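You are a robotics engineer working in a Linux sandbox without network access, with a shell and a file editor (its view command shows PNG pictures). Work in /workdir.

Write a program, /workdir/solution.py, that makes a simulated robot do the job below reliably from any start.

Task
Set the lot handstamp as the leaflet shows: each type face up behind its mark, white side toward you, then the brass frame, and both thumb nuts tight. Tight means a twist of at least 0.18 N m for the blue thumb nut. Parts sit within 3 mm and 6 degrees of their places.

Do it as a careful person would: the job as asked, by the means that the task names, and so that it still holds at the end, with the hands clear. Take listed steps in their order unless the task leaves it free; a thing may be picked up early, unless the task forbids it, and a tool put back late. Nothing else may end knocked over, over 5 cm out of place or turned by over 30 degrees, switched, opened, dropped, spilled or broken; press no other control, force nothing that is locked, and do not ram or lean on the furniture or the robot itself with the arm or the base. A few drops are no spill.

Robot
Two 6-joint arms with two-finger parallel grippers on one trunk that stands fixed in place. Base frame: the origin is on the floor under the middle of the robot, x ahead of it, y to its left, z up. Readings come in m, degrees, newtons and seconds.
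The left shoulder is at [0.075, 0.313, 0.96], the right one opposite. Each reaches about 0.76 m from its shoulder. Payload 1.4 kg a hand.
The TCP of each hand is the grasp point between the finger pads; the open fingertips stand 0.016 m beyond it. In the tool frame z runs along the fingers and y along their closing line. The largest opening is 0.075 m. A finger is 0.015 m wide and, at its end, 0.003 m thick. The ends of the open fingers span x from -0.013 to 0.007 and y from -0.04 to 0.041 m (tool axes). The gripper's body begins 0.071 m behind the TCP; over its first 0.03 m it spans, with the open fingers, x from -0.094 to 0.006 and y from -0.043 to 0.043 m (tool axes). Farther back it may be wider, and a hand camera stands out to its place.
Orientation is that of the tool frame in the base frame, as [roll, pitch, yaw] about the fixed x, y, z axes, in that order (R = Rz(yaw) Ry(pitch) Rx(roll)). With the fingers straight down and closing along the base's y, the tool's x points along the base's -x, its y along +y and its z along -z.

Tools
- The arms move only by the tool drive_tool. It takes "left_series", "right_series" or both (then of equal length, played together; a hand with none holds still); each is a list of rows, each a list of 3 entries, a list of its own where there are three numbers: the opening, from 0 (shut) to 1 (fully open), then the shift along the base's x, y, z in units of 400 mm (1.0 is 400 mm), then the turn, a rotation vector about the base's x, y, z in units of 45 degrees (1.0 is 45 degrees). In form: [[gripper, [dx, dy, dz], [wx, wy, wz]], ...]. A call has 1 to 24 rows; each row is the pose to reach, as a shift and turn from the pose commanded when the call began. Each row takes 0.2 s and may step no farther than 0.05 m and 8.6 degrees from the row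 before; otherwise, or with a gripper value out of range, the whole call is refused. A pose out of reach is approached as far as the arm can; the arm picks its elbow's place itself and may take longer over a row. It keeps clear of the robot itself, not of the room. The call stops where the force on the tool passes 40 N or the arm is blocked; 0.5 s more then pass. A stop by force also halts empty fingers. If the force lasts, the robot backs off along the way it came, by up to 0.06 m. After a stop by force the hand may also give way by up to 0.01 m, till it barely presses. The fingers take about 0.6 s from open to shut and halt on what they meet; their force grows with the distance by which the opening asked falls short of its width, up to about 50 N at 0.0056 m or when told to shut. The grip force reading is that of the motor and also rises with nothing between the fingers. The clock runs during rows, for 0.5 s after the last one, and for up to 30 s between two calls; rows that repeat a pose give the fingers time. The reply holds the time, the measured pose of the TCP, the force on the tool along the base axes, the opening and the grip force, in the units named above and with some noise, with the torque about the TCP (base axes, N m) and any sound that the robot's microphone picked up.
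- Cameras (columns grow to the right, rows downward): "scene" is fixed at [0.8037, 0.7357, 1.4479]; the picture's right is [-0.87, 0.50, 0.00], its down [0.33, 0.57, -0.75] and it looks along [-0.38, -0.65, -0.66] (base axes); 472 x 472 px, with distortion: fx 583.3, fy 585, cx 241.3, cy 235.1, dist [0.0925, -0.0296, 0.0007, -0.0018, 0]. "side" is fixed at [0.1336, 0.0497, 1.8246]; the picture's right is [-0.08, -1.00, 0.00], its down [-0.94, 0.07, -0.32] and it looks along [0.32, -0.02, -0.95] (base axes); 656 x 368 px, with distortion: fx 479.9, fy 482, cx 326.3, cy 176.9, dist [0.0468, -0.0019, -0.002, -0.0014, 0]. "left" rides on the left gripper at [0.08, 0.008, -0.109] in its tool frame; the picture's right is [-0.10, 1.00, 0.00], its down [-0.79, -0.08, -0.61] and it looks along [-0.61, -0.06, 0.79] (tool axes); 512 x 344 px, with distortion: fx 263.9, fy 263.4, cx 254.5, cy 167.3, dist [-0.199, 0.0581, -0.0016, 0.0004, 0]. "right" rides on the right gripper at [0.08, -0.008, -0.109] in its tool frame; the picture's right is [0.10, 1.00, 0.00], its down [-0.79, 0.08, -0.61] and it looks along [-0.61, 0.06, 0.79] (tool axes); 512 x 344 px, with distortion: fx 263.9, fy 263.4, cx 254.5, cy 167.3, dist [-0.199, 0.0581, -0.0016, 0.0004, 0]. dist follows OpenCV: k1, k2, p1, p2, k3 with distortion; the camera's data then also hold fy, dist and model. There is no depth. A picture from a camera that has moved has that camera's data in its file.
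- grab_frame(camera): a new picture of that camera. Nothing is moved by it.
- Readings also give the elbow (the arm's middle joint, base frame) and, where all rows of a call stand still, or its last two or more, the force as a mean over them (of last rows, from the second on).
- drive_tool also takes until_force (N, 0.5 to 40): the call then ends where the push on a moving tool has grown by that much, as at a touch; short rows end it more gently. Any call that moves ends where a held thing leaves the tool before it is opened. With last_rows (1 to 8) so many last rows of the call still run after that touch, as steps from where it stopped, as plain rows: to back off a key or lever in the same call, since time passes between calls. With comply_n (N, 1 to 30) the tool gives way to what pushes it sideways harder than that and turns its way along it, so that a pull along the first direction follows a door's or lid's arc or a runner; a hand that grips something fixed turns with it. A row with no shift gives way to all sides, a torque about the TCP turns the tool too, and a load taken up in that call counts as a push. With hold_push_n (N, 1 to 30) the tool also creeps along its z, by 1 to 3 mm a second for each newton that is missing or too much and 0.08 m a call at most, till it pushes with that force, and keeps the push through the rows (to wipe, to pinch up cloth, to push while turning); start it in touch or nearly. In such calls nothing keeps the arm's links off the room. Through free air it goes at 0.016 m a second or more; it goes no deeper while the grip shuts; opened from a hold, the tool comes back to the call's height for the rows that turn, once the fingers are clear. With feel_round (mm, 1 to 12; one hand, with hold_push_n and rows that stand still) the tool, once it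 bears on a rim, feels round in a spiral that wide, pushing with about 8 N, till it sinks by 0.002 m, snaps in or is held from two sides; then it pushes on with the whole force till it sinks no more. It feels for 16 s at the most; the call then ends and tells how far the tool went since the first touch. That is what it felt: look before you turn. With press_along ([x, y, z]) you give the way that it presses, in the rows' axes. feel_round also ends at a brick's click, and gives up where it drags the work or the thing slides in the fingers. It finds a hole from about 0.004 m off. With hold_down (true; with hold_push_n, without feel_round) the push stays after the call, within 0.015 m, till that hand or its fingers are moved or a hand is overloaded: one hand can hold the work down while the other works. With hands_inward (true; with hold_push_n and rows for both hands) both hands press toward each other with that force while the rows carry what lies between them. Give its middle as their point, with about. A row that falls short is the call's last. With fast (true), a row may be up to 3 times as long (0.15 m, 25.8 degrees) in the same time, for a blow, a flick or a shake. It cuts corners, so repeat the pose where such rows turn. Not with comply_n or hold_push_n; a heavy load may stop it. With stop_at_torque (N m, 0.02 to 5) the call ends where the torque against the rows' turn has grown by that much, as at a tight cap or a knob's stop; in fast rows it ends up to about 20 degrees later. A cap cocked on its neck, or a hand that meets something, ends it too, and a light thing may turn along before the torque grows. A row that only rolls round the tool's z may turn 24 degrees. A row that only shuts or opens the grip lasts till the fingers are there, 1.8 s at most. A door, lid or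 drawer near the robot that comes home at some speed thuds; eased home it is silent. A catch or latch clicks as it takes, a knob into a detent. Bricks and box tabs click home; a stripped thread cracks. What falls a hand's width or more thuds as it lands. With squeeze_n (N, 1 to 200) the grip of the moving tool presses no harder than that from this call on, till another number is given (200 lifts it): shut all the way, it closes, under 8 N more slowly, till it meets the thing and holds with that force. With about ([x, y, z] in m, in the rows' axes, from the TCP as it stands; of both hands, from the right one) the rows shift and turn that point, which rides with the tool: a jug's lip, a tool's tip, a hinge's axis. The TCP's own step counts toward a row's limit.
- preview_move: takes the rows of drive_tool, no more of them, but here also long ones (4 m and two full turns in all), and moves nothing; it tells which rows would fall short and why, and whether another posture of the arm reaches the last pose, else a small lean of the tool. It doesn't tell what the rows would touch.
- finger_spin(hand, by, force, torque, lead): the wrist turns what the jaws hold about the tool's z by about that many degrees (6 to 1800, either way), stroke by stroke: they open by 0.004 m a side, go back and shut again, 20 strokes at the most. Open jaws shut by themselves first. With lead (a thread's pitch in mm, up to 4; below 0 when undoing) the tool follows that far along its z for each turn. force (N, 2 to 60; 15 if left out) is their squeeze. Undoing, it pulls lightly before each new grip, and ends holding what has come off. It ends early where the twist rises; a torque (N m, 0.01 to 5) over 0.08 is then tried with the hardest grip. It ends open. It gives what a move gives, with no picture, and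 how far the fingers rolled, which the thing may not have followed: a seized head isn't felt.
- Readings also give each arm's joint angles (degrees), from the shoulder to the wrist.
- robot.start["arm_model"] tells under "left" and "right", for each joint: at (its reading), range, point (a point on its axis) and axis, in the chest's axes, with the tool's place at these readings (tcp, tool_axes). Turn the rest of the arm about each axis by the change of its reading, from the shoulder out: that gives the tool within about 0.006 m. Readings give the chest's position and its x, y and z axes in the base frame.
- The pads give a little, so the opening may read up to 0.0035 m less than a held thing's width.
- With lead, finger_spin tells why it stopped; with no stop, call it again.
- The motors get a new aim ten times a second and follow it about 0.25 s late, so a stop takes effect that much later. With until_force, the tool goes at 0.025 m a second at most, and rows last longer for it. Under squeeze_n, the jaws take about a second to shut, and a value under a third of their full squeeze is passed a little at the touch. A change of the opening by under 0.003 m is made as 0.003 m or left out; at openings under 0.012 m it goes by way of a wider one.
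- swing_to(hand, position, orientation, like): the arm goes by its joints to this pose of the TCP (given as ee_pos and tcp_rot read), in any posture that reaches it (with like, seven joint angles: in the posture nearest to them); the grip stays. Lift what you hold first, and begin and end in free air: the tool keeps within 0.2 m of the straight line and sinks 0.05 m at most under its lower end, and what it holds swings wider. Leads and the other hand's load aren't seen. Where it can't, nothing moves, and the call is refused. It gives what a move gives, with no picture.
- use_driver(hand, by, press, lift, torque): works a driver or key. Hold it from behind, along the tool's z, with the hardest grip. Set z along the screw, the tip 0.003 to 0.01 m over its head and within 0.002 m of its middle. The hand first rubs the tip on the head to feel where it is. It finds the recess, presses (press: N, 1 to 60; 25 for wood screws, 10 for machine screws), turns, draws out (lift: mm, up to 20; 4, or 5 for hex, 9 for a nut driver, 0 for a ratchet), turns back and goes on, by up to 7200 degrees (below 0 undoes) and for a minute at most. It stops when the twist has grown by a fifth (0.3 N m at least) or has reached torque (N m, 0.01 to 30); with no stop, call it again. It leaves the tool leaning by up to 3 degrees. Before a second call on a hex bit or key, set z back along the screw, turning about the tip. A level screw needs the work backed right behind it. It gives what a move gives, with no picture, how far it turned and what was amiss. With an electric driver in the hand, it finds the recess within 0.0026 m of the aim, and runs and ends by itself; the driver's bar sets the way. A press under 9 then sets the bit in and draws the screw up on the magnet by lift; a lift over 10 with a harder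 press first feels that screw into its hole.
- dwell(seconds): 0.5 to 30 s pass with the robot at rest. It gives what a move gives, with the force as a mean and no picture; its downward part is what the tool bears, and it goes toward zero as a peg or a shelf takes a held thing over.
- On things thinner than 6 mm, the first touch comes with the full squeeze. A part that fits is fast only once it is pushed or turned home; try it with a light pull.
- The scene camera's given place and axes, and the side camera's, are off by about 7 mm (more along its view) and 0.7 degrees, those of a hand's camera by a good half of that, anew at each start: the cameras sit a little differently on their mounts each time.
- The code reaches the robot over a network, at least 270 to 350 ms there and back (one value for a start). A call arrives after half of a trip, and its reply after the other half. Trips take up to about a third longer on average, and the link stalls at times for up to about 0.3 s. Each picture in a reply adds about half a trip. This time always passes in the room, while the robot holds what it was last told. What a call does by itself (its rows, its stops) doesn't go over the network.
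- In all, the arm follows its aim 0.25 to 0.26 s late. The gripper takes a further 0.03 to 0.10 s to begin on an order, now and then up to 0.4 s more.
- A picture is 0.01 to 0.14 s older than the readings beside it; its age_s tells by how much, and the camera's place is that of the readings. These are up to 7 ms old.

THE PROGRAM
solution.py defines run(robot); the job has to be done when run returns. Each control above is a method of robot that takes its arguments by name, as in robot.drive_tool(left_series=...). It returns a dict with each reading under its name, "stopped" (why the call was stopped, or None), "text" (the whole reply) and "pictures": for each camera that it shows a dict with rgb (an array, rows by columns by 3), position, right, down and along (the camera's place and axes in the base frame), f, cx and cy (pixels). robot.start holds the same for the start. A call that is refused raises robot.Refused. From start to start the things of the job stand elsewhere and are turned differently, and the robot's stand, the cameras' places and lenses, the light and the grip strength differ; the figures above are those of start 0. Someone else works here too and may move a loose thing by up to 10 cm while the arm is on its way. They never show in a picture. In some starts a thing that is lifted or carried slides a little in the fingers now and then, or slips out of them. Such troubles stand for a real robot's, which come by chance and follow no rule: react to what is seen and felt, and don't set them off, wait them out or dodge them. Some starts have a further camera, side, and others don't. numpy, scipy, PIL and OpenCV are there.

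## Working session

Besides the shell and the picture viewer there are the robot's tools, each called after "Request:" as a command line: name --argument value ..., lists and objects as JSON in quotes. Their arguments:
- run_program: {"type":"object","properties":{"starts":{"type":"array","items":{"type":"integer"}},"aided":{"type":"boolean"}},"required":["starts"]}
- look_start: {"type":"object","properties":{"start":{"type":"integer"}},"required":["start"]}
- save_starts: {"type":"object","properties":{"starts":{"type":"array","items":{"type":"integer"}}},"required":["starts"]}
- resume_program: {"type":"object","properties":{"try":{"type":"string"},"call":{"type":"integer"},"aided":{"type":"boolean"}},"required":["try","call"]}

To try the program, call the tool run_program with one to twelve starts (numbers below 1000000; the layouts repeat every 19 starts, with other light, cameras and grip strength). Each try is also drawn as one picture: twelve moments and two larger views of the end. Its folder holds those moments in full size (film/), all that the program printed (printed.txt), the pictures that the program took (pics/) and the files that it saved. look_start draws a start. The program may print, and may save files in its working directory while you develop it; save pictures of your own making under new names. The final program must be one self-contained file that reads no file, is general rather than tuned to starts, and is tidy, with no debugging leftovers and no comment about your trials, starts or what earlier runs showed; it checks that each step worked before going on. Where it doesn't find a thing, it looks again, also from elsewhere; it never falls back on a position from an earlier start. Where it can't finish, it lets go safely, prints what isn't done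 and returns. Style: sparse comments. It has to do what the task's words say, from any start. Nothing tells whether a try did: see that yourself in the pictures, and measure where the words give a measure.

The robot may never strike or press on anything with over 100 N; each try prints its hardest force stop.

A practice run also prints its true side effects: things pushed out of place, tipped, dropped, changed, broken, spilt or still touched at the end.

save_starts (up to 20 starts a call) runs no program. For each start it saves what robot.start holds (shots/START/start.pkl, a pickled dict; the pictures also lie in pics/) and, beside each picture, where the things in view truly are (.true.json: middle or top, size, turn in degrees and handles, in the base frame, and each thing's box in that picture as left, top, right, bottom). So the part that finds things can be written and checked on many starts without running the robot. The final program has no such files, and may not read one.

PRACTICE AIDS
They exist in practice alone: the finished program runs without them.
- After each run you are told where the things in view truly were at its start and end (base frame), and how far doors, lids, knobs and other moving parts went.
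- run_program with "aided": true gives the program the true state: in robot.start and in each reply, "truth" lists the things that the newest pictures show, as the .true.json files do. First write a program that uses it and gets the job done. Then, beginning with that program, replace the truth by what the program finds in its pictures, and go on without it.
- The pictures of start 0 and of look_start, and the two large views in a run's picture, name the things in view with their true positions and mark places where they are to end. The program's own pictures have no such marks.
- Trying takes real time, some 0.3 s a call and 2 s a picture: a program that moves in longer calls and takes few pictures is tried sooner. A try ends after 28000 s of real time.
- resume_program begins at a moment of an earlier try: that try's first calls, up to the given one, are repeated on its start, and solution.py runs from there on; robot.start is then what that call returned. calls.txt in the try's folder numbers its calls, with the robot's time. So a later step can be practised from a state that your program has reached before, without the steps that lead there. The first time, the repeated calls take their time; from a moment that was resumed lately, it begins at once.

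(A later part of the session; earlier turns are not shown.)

```bash
cd /workdir && wc -l src/*.py && cat src/d_arm.py
```

```text
    86 src/a_geom.py
   255 src/b_model.py
   263 src/c_vision.py
   187 src/c_vision2.py
   299 src/d_arm.py
   131 src/dev.py
    76 src/e_plan.py
   369 src/f_bench.py
   581 src/g_job.py
    23 src/x1.py
    24 src/x10.py
     6 src/x11.py
    13 src/x12.py
    14 src/x13.py
    20 src/x2.py
    14 src/x3.py
    23 src/x4.py
    26 src/x5.py
    21 src/x6.py
    16 src/x7.py
     5 src/x8.py
    13 src/x9.py
  2465 total
# -------------------------------------------------------------------- arms

JOINTS = [0, 1, 3, 4, 5, 6]
PLAY = np.array([0.45, 1.55, 1.1, 0.9, 0.7, 0.7]) * DEG
BACKLASH = 0.14 * DEG
STIFFNESS = np.array([80, 80, 80, 10, 10, 10]) * 1000.0
TREMBLE = PLAY * (1, 1, -1, 1, 1, 1)
DOWN = np.diag([-1.0, 1.0, -1.0])
FULL_OPENING = 75.0
WRIST = np.array([-44.0, 0, -166])
# The arm follows badly within this many mm of its full stretch.
LEAST_BEND = 16
MISHAPS = ('out of reach', 'a pose was out of reach'), ('leant on', 'the arm touched something')


class Arm:
    """One arm with its camera. Its joint offsets and its place are learnt from what it sees."""

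    def __init__(self, robot, side):
        self.robot, self.side = robot, side
        self.mirror = 1 if side == 'left' else -1
        model = robot.start['arm_model'][side]
        chest = np.array(robot.start['chest position'])
        self.zero = np.radians(model['at'])[JOINTS]
        self.limits = np.radians(model['range'])[JOINTS].T
        self.pivots = (np.array(model['point'])[JOINTS] + chest) * 1000
        self.axes = unit(np.array(model['axis'])[JOINTS])
        self.zero_pose = pose((np.array(model['tcp']) + chest) * 1000,
                              Rotation.from_matrix(np.transpose(model['tool_axes'])).as_matrix())
        self.base = pose()
        self.errors = np.zeros((3, 6))
        self.doubt = np.diag(np.r_[30, 30, 30, DEG * np.r_[0.4, 0.4, 2, 1, 1.2, 1.2, 4, 3, 3, 0, 3, 3, 3, 0, 0],
                                   np.full(6, BACKLASH)] ** 2)
        self.reading = self.zero
        self.held = self.way = self.tint = None
        # The held thing in the tool frame: as it was taken, after it has slid, and as last seen.
        self.taken = self.anchor = self.grip = None
        self.read(robot.start)
        self.aim, self.sag, self.burden = self.reading.copy(), np.zeros(6), 0
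        self.asked = self.opening
        self.mount = self.told_mount = inv(self.forward(self.reading)[0]) @ camera_pose(robot.start['pictures'][side])

    def forward(self, q):
        """Tool poses in the base frame and their Jacobians."""
        shape = q.shape[:-1]
        R, t, pivots, axes = np.broadcast_to(np.eye(3), shape + (3, 3)), np.zeros(shape + (3,)), [], []
        for i, (pivot, axis) in enumerate(zip(self.pivots, self.axes)):
            pivots.append(R @ pivot + t)
            axes.append(R @ axis)
            K, angle = skew(axis), (q[..., i] - self.zero[i])[..., None, None]
            R = R @ (np.eye(3) + np.sin(angle) * K + (1 - np.cos(angle)) * (K @ K))
            t = pivots[-1] - R @ pivot
        T = np.zeros(shape + (4, 4))
        T[..., :3, :3], T[..., :3, 3], T[..., 3, 3] = R, t, 1
        T = T @ self.zero_pose
        pivots, axes = np.stack(pivots, -2), np.stack(axes, -2)
        J = np.concatenate([np.cross(axes, T[..., None, :3, 3] - pivots), axes], -1)
        return T, np.swapaxes(J, -1, -2), pivots

    def inverse(self, goals, q):
        """Joint angles for tool poses in the base frame, and how far they miss."""
        q = np.broadcast_to(q, goals.shape[:-2] + (6,)).copy()
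        scale = np.array([1, 1, 1, 200, 200, 200])
        for _ in range(30):
            T, J, _ = self.forward(q)
            miss, J = gap(goals, T) * scale, J * scale[:, None]
            if np.abs(miss).max() < 0.01:
                break
            Jt = np.swapaxes(J, -1, -2)
            step = solve(Jt @ J + 20 * np.eye(6), Jt @ miss[..., None])[..., 0]
            q = np.clip(q + step / np.maximum(np.abs(step).max(-1, keepdims=True) / 0.5, 1), *self.limits)
        return q, norm(miss, axis=-1)

    def joints_for(self, goals):
        """True joint angles for tool poses in the work frame, and the room left to the arm's limits in mm."""
        goals = inv(self.base) @ goals
        q = np.tile(np.array([0, 30, 95, 45, 90, 0]) * DEG, goals.shape[:-2] + (1,))
        out = carried(goals, WRIST[None])[..., 0, :] - self.pivots[0]
        heading = np.arctan2(out[..., 1], out[..., 0])
        facing = np.arctan2(-goals[..., 1, 0], -goals[..., 0, 0])
        q[..., 0] = -self.mirror * heading
        q[..., 5] = np.clip(self.mirror * ((facing - heading + np.pi) % (2 * np.pi) - np.pi), -2, 2)
        q, miss = self.inverse(goals, q)
        pivots = self.forward(q)[2]
        links = norm(np.diff(pivots[..., 1:4, :], axis=-2), axis=-1).sum(-1)
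        stretch = links - norm(pivots[..., 3, :] - pivots[..., 1, :], axis=-1) - LEAST_BEND
        readings = q - self.error(q)
        to_limit = np.minimum(readings - self.limits[0], self.limits[1] - readings).min(-1)
        return q, np.where(miss < 0.5, np.minimum(stretch, 3 * to_limit / DEG), -miss)

    def motor_rims(self, tool):
        """Points round the wrist motor, which stands out from the hand on the side away from the shoulder."""
        wrist = carried(tool, WRIST[None])[0]
        out = unit(np.cross(tool[:3, 2], np.cross(Z, wrist - carried(self.base, self.pivots[:1])[0])))
        angles = np.arange(12)[:, None] * 30 * DEG
        rim = 33 * (np.cos(angles) * tool[:3, 2] + np.sin(angles) * np.cross(out, tool[:3, 2]))
        return np.vstack([wrist + far * out + rim for far in (45, 65, 85)])

    def tools_at(self, q):
        return self.base @ self.forward(q)[0]

    def weight_arms(self, q):
        """The lever of the hand's weight about each joint, in m."""
        return -self.forward(q)[1][..., 2, :] / 1000

    def error(self, q):
        """How far the true joint angles lie beyond their readings."""
        offsets, flex, slack = self.errors
        return offsets + flex * self.weight_arms(q) + slack

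    @property
    def joints(self):
        return self.reading + self.error(self.reading + self.errors[0])

    @property
    def tool(self):
        return self.tools_at(self.joints)

    def read(self, reply):
        self.reply = reply
        T = pose(np.array(reply[self.side + '_ee_pos']) * 1000,
                 Rotation.from_euler('xyz', reply[self.side + '_tcp_rot'], degrees=True).as_matrix())
        reading = self.inverse(T, np.radians(reply[self.side + '_joint angles'])[JOINTS])[0]
        moved, self.reading = np.abs(reading - self.reading), reading
        self.opening = reply[self.side + '_opening'] * 1000
        kept = np.r_[np.ones(18), np.exp(-moved / (0.5 * DEG))]
        self.errors[2] *= kept[18:]
        self.doubt = self.doubt * np.outer(kept, kept) + np.diag(
            np.r_[np.zeros(6), 1e-5 * (moved.mean() + 2 * moved), np.zeros(6), (1 - kept[18:] ** 2) * BACKLASH ** 2])
        self.carry()
        return reply

    def carry(self):
        if self.held:
            self.held.T = self.tool @ self.grip

    def sensitivity(self):
        """How the camera's pose changes with what is learnt."""
        T, J, _ = self.forward(self.joints)
        tool = self.base @ T
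        camera = tool @ self.mount
        J = lever(camera[:3, 3] - tool[:3, 3]) @ np.kron(np.eye(2), self.base[:3, :3]) @ J
        return np.hstack([lever(camera[:3, 3]), J, J * self.weight_arms(self.joints), J])

    def camera_doubt(self):
        H = self.sensitivity()
        return H @ self.doubt @ H.T + spread(0.15, 0.05)

    def distrust(self):
        self.doubt[6:12, 6:12] += DEG ** 2 * np.eye(6)

    def learn(self, camera, doubt):
        H, before = self.sensitivity(), self.camera_doubt()
        gain = self.doubt @ H.T @ inv(before)
        for _ in range(2):
            step = gain @ gap(camera, self.tool @ self.mount)
            self.base = pose(step[:3], turn(step[3:6])) @ self.base
            self.errors += step[6:].reshape(3, 6)
        self.doubt = self.doubt - gain @ (before - doubt) @ gain.T

    def picture(self):
        """A picture taken at rest."""
        for _ in range(4):
            picture = self.robot.grab_frame(camera=self.side)['pictures'][self.side]
            if norm(gap(camera_pose(picture) @ inv(self.told_mount), self.forward(self.reading)[0])[:3]) < 2.2:
                break
            self.read(self.robot.dwell(seconds=0.5))
        view = View(picture, self.tool @ self.mount)
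        view.hide_hand(self.tool, self.opening)
        return view

    def send(self, aims, openings, may_stop=False, **options):
        """Drives through these joint aims, and tells whether it got to their end."""
        openings = np.broadcast_to(openings, len(aims))
        for first in range(0, len(aims), 24):
            steps = gap(self.forward(aims[first:first + 24])[0], self.forward(self.aim)[0])
            rows = [[float(np.clip(o / FULL_OPENING, 0, 1)), (s[:3] / 400).tolist(), (s[3:] / DEG / 45).tolist()]
                    for s, o in zip(steps, openings[first:])]
            self.read(self.robot.drive_tool(**{self.side + '_series': rows}, **options))
            self.aim, self.asked = aims[first:first + 24][-1], openings[first:first + 24][-1]
            stopped = self.reply['stopped'] or next((why for sign, why in MISHAPS if sign in self.reply['text']), None)
            if stopped:
                self.aim_anew()
                if not may_stop:
                    raise Trouble(stopped)
                return False
            if self.held and not may_stop and self.opening < self.way.width - 6:
                raise Trouble('the %s has slipped out of the fingers' % self.held.name)
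        return True

    def aim_anew(self):
        """Sets the commanded pose, which a stop leaves unknown, to where the arm is."""
        self.sag = np.zeros(6)
        self.aim = self.reading + self.bias(self.reading)
        T = self.forward(self.aim)[0]
        with contextlib.suppress(self.robot.Refused):
            self.read(self.robot.swing_to(hand=self.side, position=(T[:3, 3] / 1000).tolist(),
                                          orientation=Rotation.from_matrix(T[:3, :3]).as_euler('xyz', True).tolist(),
                                          like=np.insert(self.aim / DEG, 2, 0).tolist()))

    def follow(self, path, opening=None, **options):
        """Follows true joint angles, leading each joint by the lag of its friction."""
        path = path - self.error(path)
        lead = np.clip(self.aim - self.reading - self.bias(self.reading), -PLAY / 2, PLAY / 2)
        aims, last = [], self.reading
        for q in path:
            share = np.clip(np.abs(q - last) / (0.15 * DEG), 0, 1)
            lead = lead + share * (np.sign(q - last) * PLAY / 2 - lead)
            aims.append(q + lead)
            last = q
        aims = self.in_rows(np.array(aims) + self.bias(path))
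        return self.send(aims, self.asked if opening is None else opening, **options)

    def bias(self, q, force=(0, 0, 0)):
        """How far the aims must lie beyond these joint angles to bear the load and push with a force."""
        force = (np.asarray(force, float) + Z * self.burden) @ self.base[:3, :3]
        return self.sag + (force[..., None, :] @ self.forward(q)[1][..., :3, :])[..., 0, :] / STIFFNESS

    def unload(self):
        """Leaves the weight of the held thing to what it rests on."""
        aim = self.aim - self.bias(self.reading)
        self.burden = 0
        self.send(np.linspace(self.aim, aim + self.sag, 5)[1:], self.asked)

    def tremble(self, tools, forces=(0, 0, 0), strength=1.0, fade=8):
        """Goes through tool poses, one to a row, with a tremor that frees the joints of their friction."""
        forces = np.broadcast_to(forces, (len(tools), 3))
        rows = np.minimum(np.arange(len(tools) + fade + 1), len(tools) - 1)
        q = self.inverse(inv(self.base) @ np.array(tools), self.joints)[0]
        aims = (q - self.error(q) + self.bias(q, forces))[rows]
        sizes = np.r_[np.full(len(tools), strength), np.linspace(strength, 0.55, fade), 0]
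        return self.send(aims + (sizes * (-1) ** np.arange(len(rows)))[:, None] * TREMBLE, self.asked)

    def poise(self, goal, within=0.6, tries=4):
        """Brings the tool to rest at a pose in free air, as closely as the readings can tell."""
        for _ in range(tries):
            self.tremble([goal] * 2, strength=1.3)
            miss = gap(goal, self.tool)
            self.sag += 0.5 * (self.inverse(inv(self.base) @ goal, self.joints)[0] - self.joints)
            self.sag = np.clip(self.sag, -DEG, DEG)
            if norm(miss[:3] * (1, 1, 0.5)) < within:
                break
        return miss

    def in_rows(self, aims):
        rows = [self.aim]
        for aim in aims:
            fine = self.forward(np.linspace(rows[-1], aim, 9))[0]
            steps = gap(fine[1:], fine[:-1])
            n = 8 * max(norm(steps[:, :3], axis=1).max() / 45, norm(steps[:, 3:], axis=1).max() / (8 * DEG))
            rows += list(np.linspace(rows[-1], aim, int(n) + 2)[1:])
        return np.array(rows[1:])

    def way_along(self, path):
        """The way from the first joint angles to each, in mm; turns and swings of the joints count too."""
        tools = self.forward(path)[0]
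        steps = gap(tools[1:], tools[:-1])
        sizes = norm(steps[:, :3], axis=1), 250 * norm(steps[:, 3:], axis=1), 380 * np.abs(np.diff(path, axis=0))[:, :4].max(1)
        return np.r_[0, np.cumsum(np.max(sizes, 0) + 1e-6)]

    def line(self, start, goal, pace, ease=True):
        """True joint angles along a straight move, about `pace` mm to a row."""
        step = gap(goal, start)
        n = int(self.way_along(self.inverse(inv(self.base) @ np.array([start, goal]), self.joints)[0])[1] / pace) + 1 + ease
        shares = np.arange(1, n + 1) / n
        if ease:
            shares = np.sin(shares * np.pi / 2)
        return self.inverse(inv(self.base) @ np.array([nudged(start, step * s) for s in shares]), self.joints)[0]

    def paced(self, knots, pace=32):
        """True joint angles along a way through some knots, slow at both ends."""
        fine = np.vstack([np.linspace(a, b, 12, endpoint=False) for a, b in zip(knots, knots[1:])] + [knots[-1:]])
        way = self.way_along(fine)
        ends = np.minimum([0.3 * pace, 0.15 * pace, 0.7 * pace], way[-1] * np.array([0.25, 0.1, 0.3]))
        middle = way[-1] - ends[0] - ends[2]
        stops = np.r_[ends[0] + np.linspace(0, middle, int(middle / pace) + 2), way[-1] - ends[1], way[-1]]
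        return np.transpose([np.interp(stops, way, joint) for joint in fine.T])

    def slide(self, goal, pace=20, **options):
        return self.follow(self.line(self.tool, goal, pace), **options)

    def settle(self, goal, within, tries=3):
        """Repeats small moves till the readings put the tool at the goal."""
        for _ in range(tries):
            self.slide(goal)
            miss = np.abs(gap(goal, self.tool)[:3]).max()
            if miss < within:
                break
            if miss > 9:
                raise Trouble('something holds the %s hand back' % self.side)

    def aim_for(self, tool):
        q = self.joints_for(tool)[0]
        return q - self.error(q) + self.bias(q)

    def set_opening(self, opening, rows=2, **options):
        return self.send(np.tile(self.aim, (rows, 1)), opening, **options)
```

```bash
cd /workdir && cat src/e_plan.py
```

```text
# ---------------------------------------------------------------- planning

def grip_pose(tip, yaw, tilt, lean=0):
    """The tool with the middle of its fingertips at `tip`, tilted about its closing line."""
    R = turn(Y * -lean * DEG) @ turn(Z * yaw * DEG) @ turn(Y * -tilt * DEG) @ DOWN
    return pose(np.asarray(tip, float) - 16 * R[:, 2], R)


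def nut_grip(yaw, tilt):
    return grip_pose(turn(Z * yaw * DEG) @ (4 * np.tan(tilt * DEG) - 3, 0, 3 + 0.06 * abs(tilt)), yaw, tilt)


class Grip:
    """A way to hold a thing: the tool in its frame, also as it is set down, its width and a cost."""

    def __init__(self, tool, width, cost, seats=True, down=None):
        self.tool, self.width, self.cost, self.seats = tool, width, cost, seats
        self.down = tool if down is None else down
        self.opening = width + (10 if width > 30 else 14)


@functools.cache
def grips_for(kind):
    grips = []
    if kind == 'type':
        for yaw in (0, 90, 180, -90):
            along, width = turn(Z * yaw * DEG) @ X, 16 if yaw % 180 else TYPE_WIDTH
            for tilt, off in itertools.product(range(-50, 51, 10), (-4, -2, 0, 2, 4)):
                tip = along * (off + 6 * np.tan(tilt * DEG)) + Z * (20.5 + 0.04 * abs(tilt))
                grips.append(Grip(grip_pose(tip, yaw, tilt), width, (tilt / 22) ** 2 + (off / 4) ** 2, width == 16))
            # A type that lies is held askew and rights itself the last bit as it is set down.
            for tilt, side in itertools.product(range(45, 136, 5), (-1, 1)):
                tool = grip_pose(side * 0.5 * along + 21 * Z, yaw, side * tilt)
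                tipped = pose(2.2 * Z, turn(np.cross(Z, along) * side * 13 * DEG))
                grips.append(Grip(tool, width, 9, False, tipped @ tool))
    elif kind == 'nut':
        for yaw, tilt in itertools.product(range(0, 360, 30), range(-40, 41, 10)):
            grips.append(Grip(nut_grip(yaw, tilt), 26, (tilt / 22) ** 2))
    else:
        # Far away the frame is only reached with the hand leaning across it.
        for yaw, tilt, lean in itertools.product((90, -90), range(-30, 31, 10), (0, 7, 10, 13, 16, 18, 20)):
            low = 2.5 + 0.05 * abs(tilt)
            tool = grip_pose(Z * (low - 0.22 * lean), yaw, tilt, lean)
            tool = shifted(tool, Z * max(-11.2 - carried(tool, finger_points(50, [16], 20))[:, 2].min(), 0))
            grips.append(Grip(tool, 40, (tilt / 22) ** 2 + lean / 3, lean == 0, grip_pose(Z * low, yaw, tilt)))
    return grips


def clearance(arm, obstacles, tools, opening, load=None):
    """Least distance between the obstacles and the hand, with what it carries, at each tool pose."""
    centres, radii = hand_balls(round(opening))
    if load is not None:
        centres, radii = np.vstack([centres, load]), np.r_[radii, np.zeros(len(load))]
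    least = []
    for T in tools:
        near = obstacles.around(T[:3, 3], 60 if load is None else 60 + np.ptp(load, axis=0).max() / 2)
        least.append(min((near.distance(carried(T, centres)) - radii).min(), near.distance(arm.motor_rims(T)).min() - 4))
    return np.array(least)


def reach_costs(arm, tools):
    """How near the arm's limits each tool pose lies; infinite where it can't be come down to."""
    cost = np.full(tools.shape[:-2], np.inf)
    downward = tools[..., 2, 2] < -0.6
    if downward.any():
        room = arm.joints_for(np.array([tools[downward], shifted(tools[downward], Z * 45)]))[1].min(0)
        cost[downward] = np.where(room > 8, (np.maximum(30 - room, 0) / 9) ** 2, np.inf)
    return cost


def room_cost(arm, obstacles, tool, grip, seating=False):
    """How tightly the hand fits at a tool pose; infinite where it doesn't."""
    openings = [grip.width - 1] if seating else [grip.width, grip.opening]
    free = np.array([clearance(arm, obstacles, [tool], opening)[0] for opening in openings])
    least = 1.5 if seating and grip.width < 20 else 0.4
    return np.inf if free.min() < least else 4 * np.mean(np.maximum(1 - free / 3.75, 0) ** 2)
```

```bash
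cd /workdir && cat src/f_bench.py
```

```text
# ------------------------------------------------------------------- bench

class Bench:
    """The arms and all that is known of the things before them."""

    def __init__(self, robot):
        self.robot = robot
        self.rng = np.random.default_rng(0)
        self.arms = [Arm(robot, side) for side in ('left', 'right')]
        self.board, self.block = make_board(), make_block()
        self.bodies = [self.board, self.block, make_leaflet()]
        self.active = self.view = None
        self.found, self.last_seen = {}, {}
        self.whim = 0

    def loose(self):
        return [b for b in self.bodies if b.kind != 'fixed' and b.holder is None and not b.seated]

    def obstacles(self, *without):
        return Boxes([b for body in self.bodies if body.holder is None and body not in without
                      for b in body.solid.placed(body.T)])

    def whims(self, count, size=0):
        """Random costs, so that what has failed is next tried in another way."""
        return (size + self.whim) * self.rng.random(count)

    def forget(self, body):
        self.bodies.remove(body)
        self.last_seen[body.name] = body.middle

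    # Moving

    def travel(self, arm, goal, opening=None):
        """Goes to a tool pose by the shortest of a few ways that keeps clear of everything."""
        obstacles, start = self.obstacles(), arm.tool
        load = carried(arm.grip, arm.held.outline) if arm.held else None
        width = max(arm.opening, opening or 0)
        if arm.joints_for(goal)[1] < 2 or clearance(arm, obstacles, [goal], width, load)[0] < 0:
            raise Trouble('a pose is out of the %s hand\'s reach' % arm.side)
        best = -np.inf, None
        for level, back in itertools.product((0, 110, 150), (0, 40, 80, 130)):
            ends = [shifted(T, (-0.25 * rise, 0, rise)) for T in (start, goal) for rise in [max(level - T[2, 3], 0)]]
            vias = ends + [shifted(T, (-max(back + min(T[0, 3], 0), 0), 0, 0)) for T in ends]
            q, room = arm.joints_for(np.array([vias[0], vias[2], vias[3], vias[1], goal]))
            path = arm.paced(np.vstack([arm.joints, q[(room > 3) | (np.arange(5) == 4)]]))
            tools = arm.tools_at(path)
            needed = np.minimum.reduce([np.full(len(path), 14.0)] + [
                clearance(arm, obstacles, [T], width, load)[0] - 1.5 + 0.2 * norm(tools[:, :3, 3] - T[:3, 3], axis=1)
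                for T in (start, goal)])
            best = max(best, ((clearance(arm, obstacles, tools, width, load) - needed).min(), path), key=by_first)
            if best[0] >= 0:
                break
        if best[0] < -6:
            raise Trouble('no free way for the %s hand' % arm.side)
        arm.follow(best[1], opening)

    def park(self, arm):
        goal = arm.base @ pose((230, 480 * arm.mirror, 950), DOWN)
        if norm(gap(goal, arm.tool)[:3]) > 40:
            self.travel(arm, goal)

    def use(self, arm):
        if self.active is not arm:
            self.park(self.arms[1 - self.arms.index(arm)])
            self.active = arm

    def view_from(self, target, distance, arms=None, facing=None, whim=0, spare=15, opening=FULL_OPENING):
        """Brings a hand to where a point lies some way beyond its fingertips, in its camera's sight."""
        ways = np.array(list(itertools.product(range(-120, 121, 20), range(-20, 41 if facing is None else 26, 15), (1, 1.35))))
        tools = np.array([grip_pose(target, yaw, tilt) @ pose(-Z * distance * far) for yaw, tilt, far in ways])
        yaws, tilts, fars = ways.T
        taste = (yaws / 60) ** 2 if facing is None else 12 * np.sin((yaws - facing) * DEG) ** 2
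        taste = taste + ((tilts - 12) / 20) ** 2 + 6 * (fars - 1) + self.whims(len(ways), whim)
        arms, obstacles = arms or self.arms, self.obstacles()
        costs = np.array([reach_costs(arm, tools) + taste + 1.5 * (arm is not self.active) for arm in arms])
        for k, i in zip(*np.unravel_index(np.argsort(costs, None)[:np.isfinite(costs).sum()], costs.shape)):
            eye = (tools[i] @ arms[k].mount)[:3, 3]
            if (clearance(arms[k], obstacles, tools[i:i + 1], opening)[0] > spare
                    and obstacles.cast(eye, unit(target - eye)[None])[0][0] > norm(target - eye) - 45):
                self.use(arms[k])
                self.travel(arms[k], tools[i], opening)
                return arms[k]
        raise Trouble('no place to look from')

    # Seeing

    def place_camera(self, view, doubt):
        """Moves a view's camera to where the things at rest fit best; gives the share of edges that do."""
        expected = view.T
        edges = Edges(view, self.bodies, 5, [body for body in self.bodies if body.holder is None])
        if len(edges) < 30:
            return 0

        def tried(start, reaches=(8, 5, 3, 2)):
            view.T = start
            return align(view, edges, expected, doubt, reaches), view.T

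        best = tried(expected)
        if best[0] < 0.7 or np.trace(doubt[:3, :3]) > 200:
            faces = np.array([carried(b.T, FACE * Z[None])[0] for b in self.bodies if b.kind == 'type'])
            view.T = expected
            best = max([best] + [tried(T) for T in camera_guesses(view, 2 * doubt, faces.reshape(-1, 3))], key=by_first)
        for k in range(60):
            if best[0] > 0.7 - 0.004 * k:
                break
            centre, size = (best[1], 0.1) if k % 2 else (expected, 1 + k / 10)
            start = nudged(centre, self.rng.multivariate_normal(np.zeros(6), size * doubt))
            best = max(best, tried(start, (12, 8, 5, 3, 2)), key=by_first)
        view.T = best[1]
        return best[0]

    def look(self, arm):
        """Takes a picture and updates the arm's calibration and the things in view."""
        view = self.view = arm.picture()
        expected, self.found = view.T, {}
        for _ in range(2):
            view.T, doubt = expected, arm.camera_doubt()
            self.share = self.place_camera(view, doubt)
            if self.share > 0.4:
                break
            arm.distrust()
        else:
            raise Unseen('the %s camera does not make out the board' % arm.side)
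        if arm.held:
            self.follow_held(arm)
        self.edges = Edges(view, self.bodies)
        camera_doubt, found = adjust(view, self.edges, expected, doubt, (5, 4, 3, 3, 2, 2))
        arm.learn(view.T, camera_doubt)
        for body, (T, body_doubt, count, share) in found.items():
            self.found[body] = count, share
            if count < 12 or share < 0.45 or body is self.board:
                continue
            if body.holder:
                arm.grip = arm.mount @ inv(view.T) @ T
            else:
                body.T, body.doubt = T, (body_doubt + body.doubt) / 2
                body.sure |= not body.standing_type and count > 25 and share > 0.6
        arm.carry()

    def fit_alone(self, body):
        """How well one body's edges can be fitted to the last picture, and its pose then."""
        edges = Edges(self.view, [b for b in self.bodies if b is not body] + [body], only=[body])
        if len(edges) < 12:
            return 0, body.T
        T, _, count, share = adjust(self.view, edges, self.view.T, spread(0.001, 0.001), (5, 4, 3, 2, 2))[1][body]
        return share * min(count / 25, 1), T

    def follow_held(self, arm):
        """Expects the held thing where it was, unless the last picture shows that it has slid or swung."""
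        body, tool = arm.held, self.view.T @ inv(arm.mount)
        pads, before, down = tool @ pose(10 * Z), tool @ arm.anchor, tool[:3, 1] * tool[2, 1] - Z
        across = unit(np.cross(tool[:3, 1], pads[:3, 3] - self.view.place))
        A = lever(before[:3, 3] - pads[:3, 3]) @ np.kron(np.eye(2), pads[:3, :3])
        body.doubt = A @ spread((1.2, 0.3, 0.6), (0.5, 1.5, 0.5)) @ A.T

        def moved(T, since):
            shift, swing = np.split(gap(T @ inv(since) @ pads, pads), 2)
            return shift @ across, norm(swing) / DEG

        def fitted(start):
            body.T = start
            share, T = self.fit_alone(body)
            mm, degrees = np.abs(moved(T, before))
            slide = down * moved(T, start)[0] * (down @ across) / max((down @ across) ** 2, 0.1)
            return (share - 0.03 * min(mm, 3) - 0.012 * mm - 0.015 * degrees,
                    shifted(start, slide) if mm > 1.5 or degrees > 5 else before)

        merit, T = 0, before
        if Boxes(self.board.solid.placed(pose()) + self.block.solid.placed(self.block.T)).distance(
                carried(before, body.outline)).min() > 4:
            slides = (0, 2.5) if body.kind == 'frame' else (0, 2.5, 5, 7.5, 10, -3)
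            merit, T = max(map(fitted, [before] + [shifted(tool @ arm.taken, down * mm) for mm in slides]), key=by_first)
            if merit < 0.4:
                swung = [pads @ pose(axes=turn(Y * a * DEG)) @ inv(pads) @ before for a in (-16, -8, 8, 16)]
                merit, T = max(map(fitted, swung + [shifted(T, 3 * down) for T in swung]), key=by_first)
                merit -= 0.1
        body.T = T if merit > 0.45 else before
        arm.anchor = arm.grip = inv(tool) @ body.T

    def in_sight(self, points, body=None, farthest=330):
        """The share of some points that the last picture shows."""
        sight = points - self.view.place
        reach = self.obstacles(body).cast(self.view.place, unit(sight))[0]
        return np.mean(self.view.shows(points) & (norm(sight, axis=1) < np.minimum(reach + 4, farthest)))

    def is_borne(self, points):
        """Whether a thing with this outline would rest on the board or beside it."""
        frames = [b for b in self.bodies if b.seated and b.kind == 'frame']
        ground = Boxes([b for body in [self.board, self.block] + frames for b in body.solid.placed(body.T)])
        tops = ground.tops(points - 5 * unit((points - points.mean(0)) * (1, 1, 0)))
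        behind_leaflet = points[:, 0].mean() > 66 and points[:, 1].mean() > -80
        return abs(tops.max() - points[:, 2].min()) < 3 and points[:, 0].mean() < 250 and not behind_leaflet

    def covered_by(self, bodies):
        """The pixels of the last picture that some bodies or the hand cover."""
        mask = self.view.hidden.copy()
        for body in bodies:
            points = carried(body.T, body.outline)
            if self.view.shows(points, 0).any():
                cv2.fillConvexPoly(mask, cv2.convexHull(np.round(self.view.project(points)).astype(np.int32)), 1)
        return cv2.dilate(mask, np.ones((7, 7), np.uint8)) > 0

    def take_stock(self, arm, fallen_types=False):
        """Looks, forgets the parts that have left their places and adds those that are new."""
        self.look(arm)
        paint, before = paints(self.view, arm.tint), list(self.bodies)
        for body in self.loose():
            if body.standing_type:
                continue
            support, covered = likeness(self.view, paint, body, body.T[None])
            count, share = self.found.get(body, (0, 1))
            shown = self.in_sight(carried(body.T, body.outline), body)
            if shown > 0.3 and (support[0] < 0.1 * covered[0] or count > 20 and share < 0.4 and not body.sure
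                                or count > 25 and share < 0.2):
                self.forget(body)
        self.read_types(paint)
        self.spot_parts(paint, 'nut', make_nut)
        self.spot_parts(paint, 'brass', make_frame)
        if fallen_types:
            self.spot_parts(paint, 'type', functools.partial(make_type, '?'))
        if any(body not in before for body in self.bodies):
            self.look(arm)

    def read_types(self, paint):
        view, red, top = self.view, paint[RED] > 0.7, CORNERS * (7, 6, 0)

        def legible(place, farthest=320, flattest=0.55):
            sight = view.place - place
            return norm(sight) < farthest and unit(sight)[2] > flattest and view.shows(place + top).all()

        standing = [b for b in self.loose() if b.standing_type]
        missing = [b for b in standing if legible(b.T[:3, 3] + FACE * Z, 300)
                   and self.in_sight(b.T[:3, 3] + FACE * Z + top, b) == 1 and self.found.get(b, (0, 0))[1] < 0.6]
        for pixel in patches(red & ~self.covered_by(b for b in self.bodies if b.seated or b.holder), 10):
            places = [view.on_level([pixel], level + FACE)[0] for level in LEVELS]
            faces = [Face(view, p) for p in places if legible(p) and self.is_borne(p + top - FACE * Z)]
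            face = max(faces, key=lambda f: f.fit - abs(f.T[2, 3]) / 1000, default=None)
            if face is None or face.fit < 0.7:
                continue
            new, close = make_type(face.name[-1], face.T), legible(face.T[:3, 3] + FACE * Z, 260, 0.65)
            body = min(standing, key=lambda b: norm((b.T - face.T)[:2, 3]), default=None)
            if body and norm((body.T - face.T)[:2, 3]) < 11:
                missing = [b for b in missing if b is not body]
                lead = face.lead(body.name, body.T)
                away = (face.best(face.like(body.name, body.T, 9))[2] - body.T)[:3, 3] * (1, 1, 0)
                if norm(away) < 3 and lead > -0.04 * body.sure:
                    body.sure |= close and lead > 0.04
                    if close and self.found.get(body, (0, 0))[1] < 0.45:
                        body.T, self.found[body] = shifted(body.T, away), (0, 0.5)
                    continue
                if body.sure and not close:
                    continue
                standing.remove(body)
                self.forget(body)
            elif likeness(view, paint, new, new.T[None])[0][0] < 0 and self.fit_alone(new)[0] < 0.6:
                continue
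            new.sure = close and face.lead(face.name, face.T) > 0.04
            for twin in self.loose():
                twin.sure &= twin.name != new.name
            self.bodies.append(new)
        for body in missing:
            self.forget(body)

    def spot_parts(self, paint, material, make):
        """Adds parts that lie flat, from patches of their colour that nothing known accounts for."""
        view, sample = self.view, make(pose())
        known = [b for b in self.bodies if b.kind == sample.kind or b.kind != 'fixed' and material == 'type']
        mask = (paint[MATERIALS.index(material)] > 0.3) & ~self.covered_by(known)
        size = np.ptp(sample.outline, axis=0).max()
        for pixel in patches(cv2.erode(mask.astype(np.uint8), np.ones((3, 3))), 60)[:5]:
            fits = []
            for level, attitude in itertools.product(LEVELS, sample.attitudes()):
                place = view.on_level([pixel], level + 7)[0] - 7 * Z
                seeds = [yawed(place, yaw) for yaw in range(0, 360, 15)]
                seeds = [T for T in seeds if self.is_borne(carried(T @ attitude, sample.outline))]
                if seeds and norm(place - view.place) < 380:
                    sizes = np.array([3, size / 12, 0, 0, 0, 8 * DEG])
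                    fits.append(fit_shape(view, paint, sample, seeds, attitude, sizes, self.rng))
            best = 0.5, None
            for _, purity, T in sorted(fits, key=by_first, reverse=True)[:4]:
                points = carried(T, sample.outline)
                if (purity > 0.4 and self.is_borne(points) and self.in_sight(points, farthest=400) > 0.5
                        and self.obstacles(self.board, self.block).distance(points).min() > -3):
                    best = max(best, self.fit_alone(make(T)), key=by_first)
            if best[1] is not None:
                self.bodies.append(make(best[1]))

    def find(self, name, near=np.zeros(3)):
        """The loose part of a name, or else a fallen type that may be it; looks for it as far as needed."""
        grid = np.array(list(itertools.product((-120, -10), range(-290, 291, 145), [15])) + [(120, -160, 15), (120, -290, 15)])
        last = self.last_seen.get(name)
        places = sorted(grid, key=lambda p: norm(p - (near if last is None else last)))
        places = ([] if last is None else [np.r_[last[:2], 15]]) + places + places
        kin, visited = name.split()[0], []

        def visits(body):
            return sum(norm(body.middle - place) < 15 for place in visited)

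        for _ in range(70):
            parts = [b for b in self.loose() if b.name.startswith(kin)]
            parts.sort(key=lambda b: (b.name != name, norm(b.middle - near)))
            for body in parts:
                if body.sure and body.name in (name, UNREAD):
                    return body
            body = next((b for b in parts if not b.sure and visits(b) < 3), None)
            if not body and not places:
                break
            with contextlib.suppress(Trouble):
                if body:
                    visited.append(body.middle)
                    arm = self.view_from(body.middle, 110 if body.kind == 'frame' else 55, whim=4 * (visits(body) - 1),
                                         facing=yaw_of(body.T) if body.standing_type else None)
                else:
                    arm = self.view_from(places.pop(0), 90, whim=4 * (len(places) < len(grid)))
                self.take_stock(arm, kin == 'type' and not (body and body.standing_type))
        raise Trouble('the %s was not found' % name)

    # Getting to know the place

    def find_work(self):
        """Places the work frame roughly, from the red type faces in their racks."""
        pictures = self.robot.start['pictures']
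        for attempt in range(4):
            finds = {name: find_board(View(p, camera_pose(p))) for name, p in pictures.items()}
            good = [T for name, (filled, T) in finds.items()
                    if filled >= 7 and (attempt or name not in ('left', 'right'))]
            if good:
                origin = nudged(good[0], np.mean([gap(T, good[0]) for T in good], 0))
                for arm in self.arms:
                    arm.base = inv(origin)
                return
            for arm in self.arms[:attempt]:
                arm.slide(grip_pose((300, (300 - 40 * attempt) * arm.mirror, 1020), -20 * arm.mirror, 0))
            pictures = {name: self.robot.grab_frame(camera=name)['pictures'][name] for name in pictures}
        raise Trouble('the stamp board was not found')

    def calibrate(self, arm, target):
        """Fits a hand's camera to its fingers, and the arm to the board."""
        mount = arm.mount
        for whim in (0, 3, 6, 9):
            self.view_from(target, 150, [arm], whim=whim, spare=40, opening=30)
            shots = [(arm.picture(), arm.opening)]
            arm.set_opening(FULL_OPENING)
            score, arm.mount = fit_mount(shots + [(arm.picture(), arm.opening)], mount, arm.mirror, self.rng)
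            if score > 0.45 - 0.04 * whim:
                with contextlib.suppress(Unseen):
                    self.look(arm)
                    arm.tint = board_tint(self.view, self.bodies)
                    return
        raise Trouble('the %s camera does not make out the board' % arm.side)

    def survey(self):
        self.find_work()
        self.bodies += [make_type('?', pose((*place, 0))) for place in RACK_PLACES]
        for arm in self.arms:
            rack = np.r_[RACK_PLACES[RACK_PLACES[:, 1] * arm.mirror > 0].mean(0), FACE]
            self.calibrate(arm, rack - 30 * arm.mirror * Y)
            self.take_stock(self.view_from(rack, 70, [arm]))
        self.find(FRAME, np.array([120, -200, 15]))
        for whim in (0, 3, 6):
            arm = self.view_from(BLOCK_TOP * Z, 60, whim=whim)
            self.look(arm)
            self.look(arm)
            if self.found.get(self.block, (0, 0))[1] > 0.7:
                self.block.print_edges = learn_marks(self.view, self.block)
                return
        raise Trouble('the block was not made out')
```

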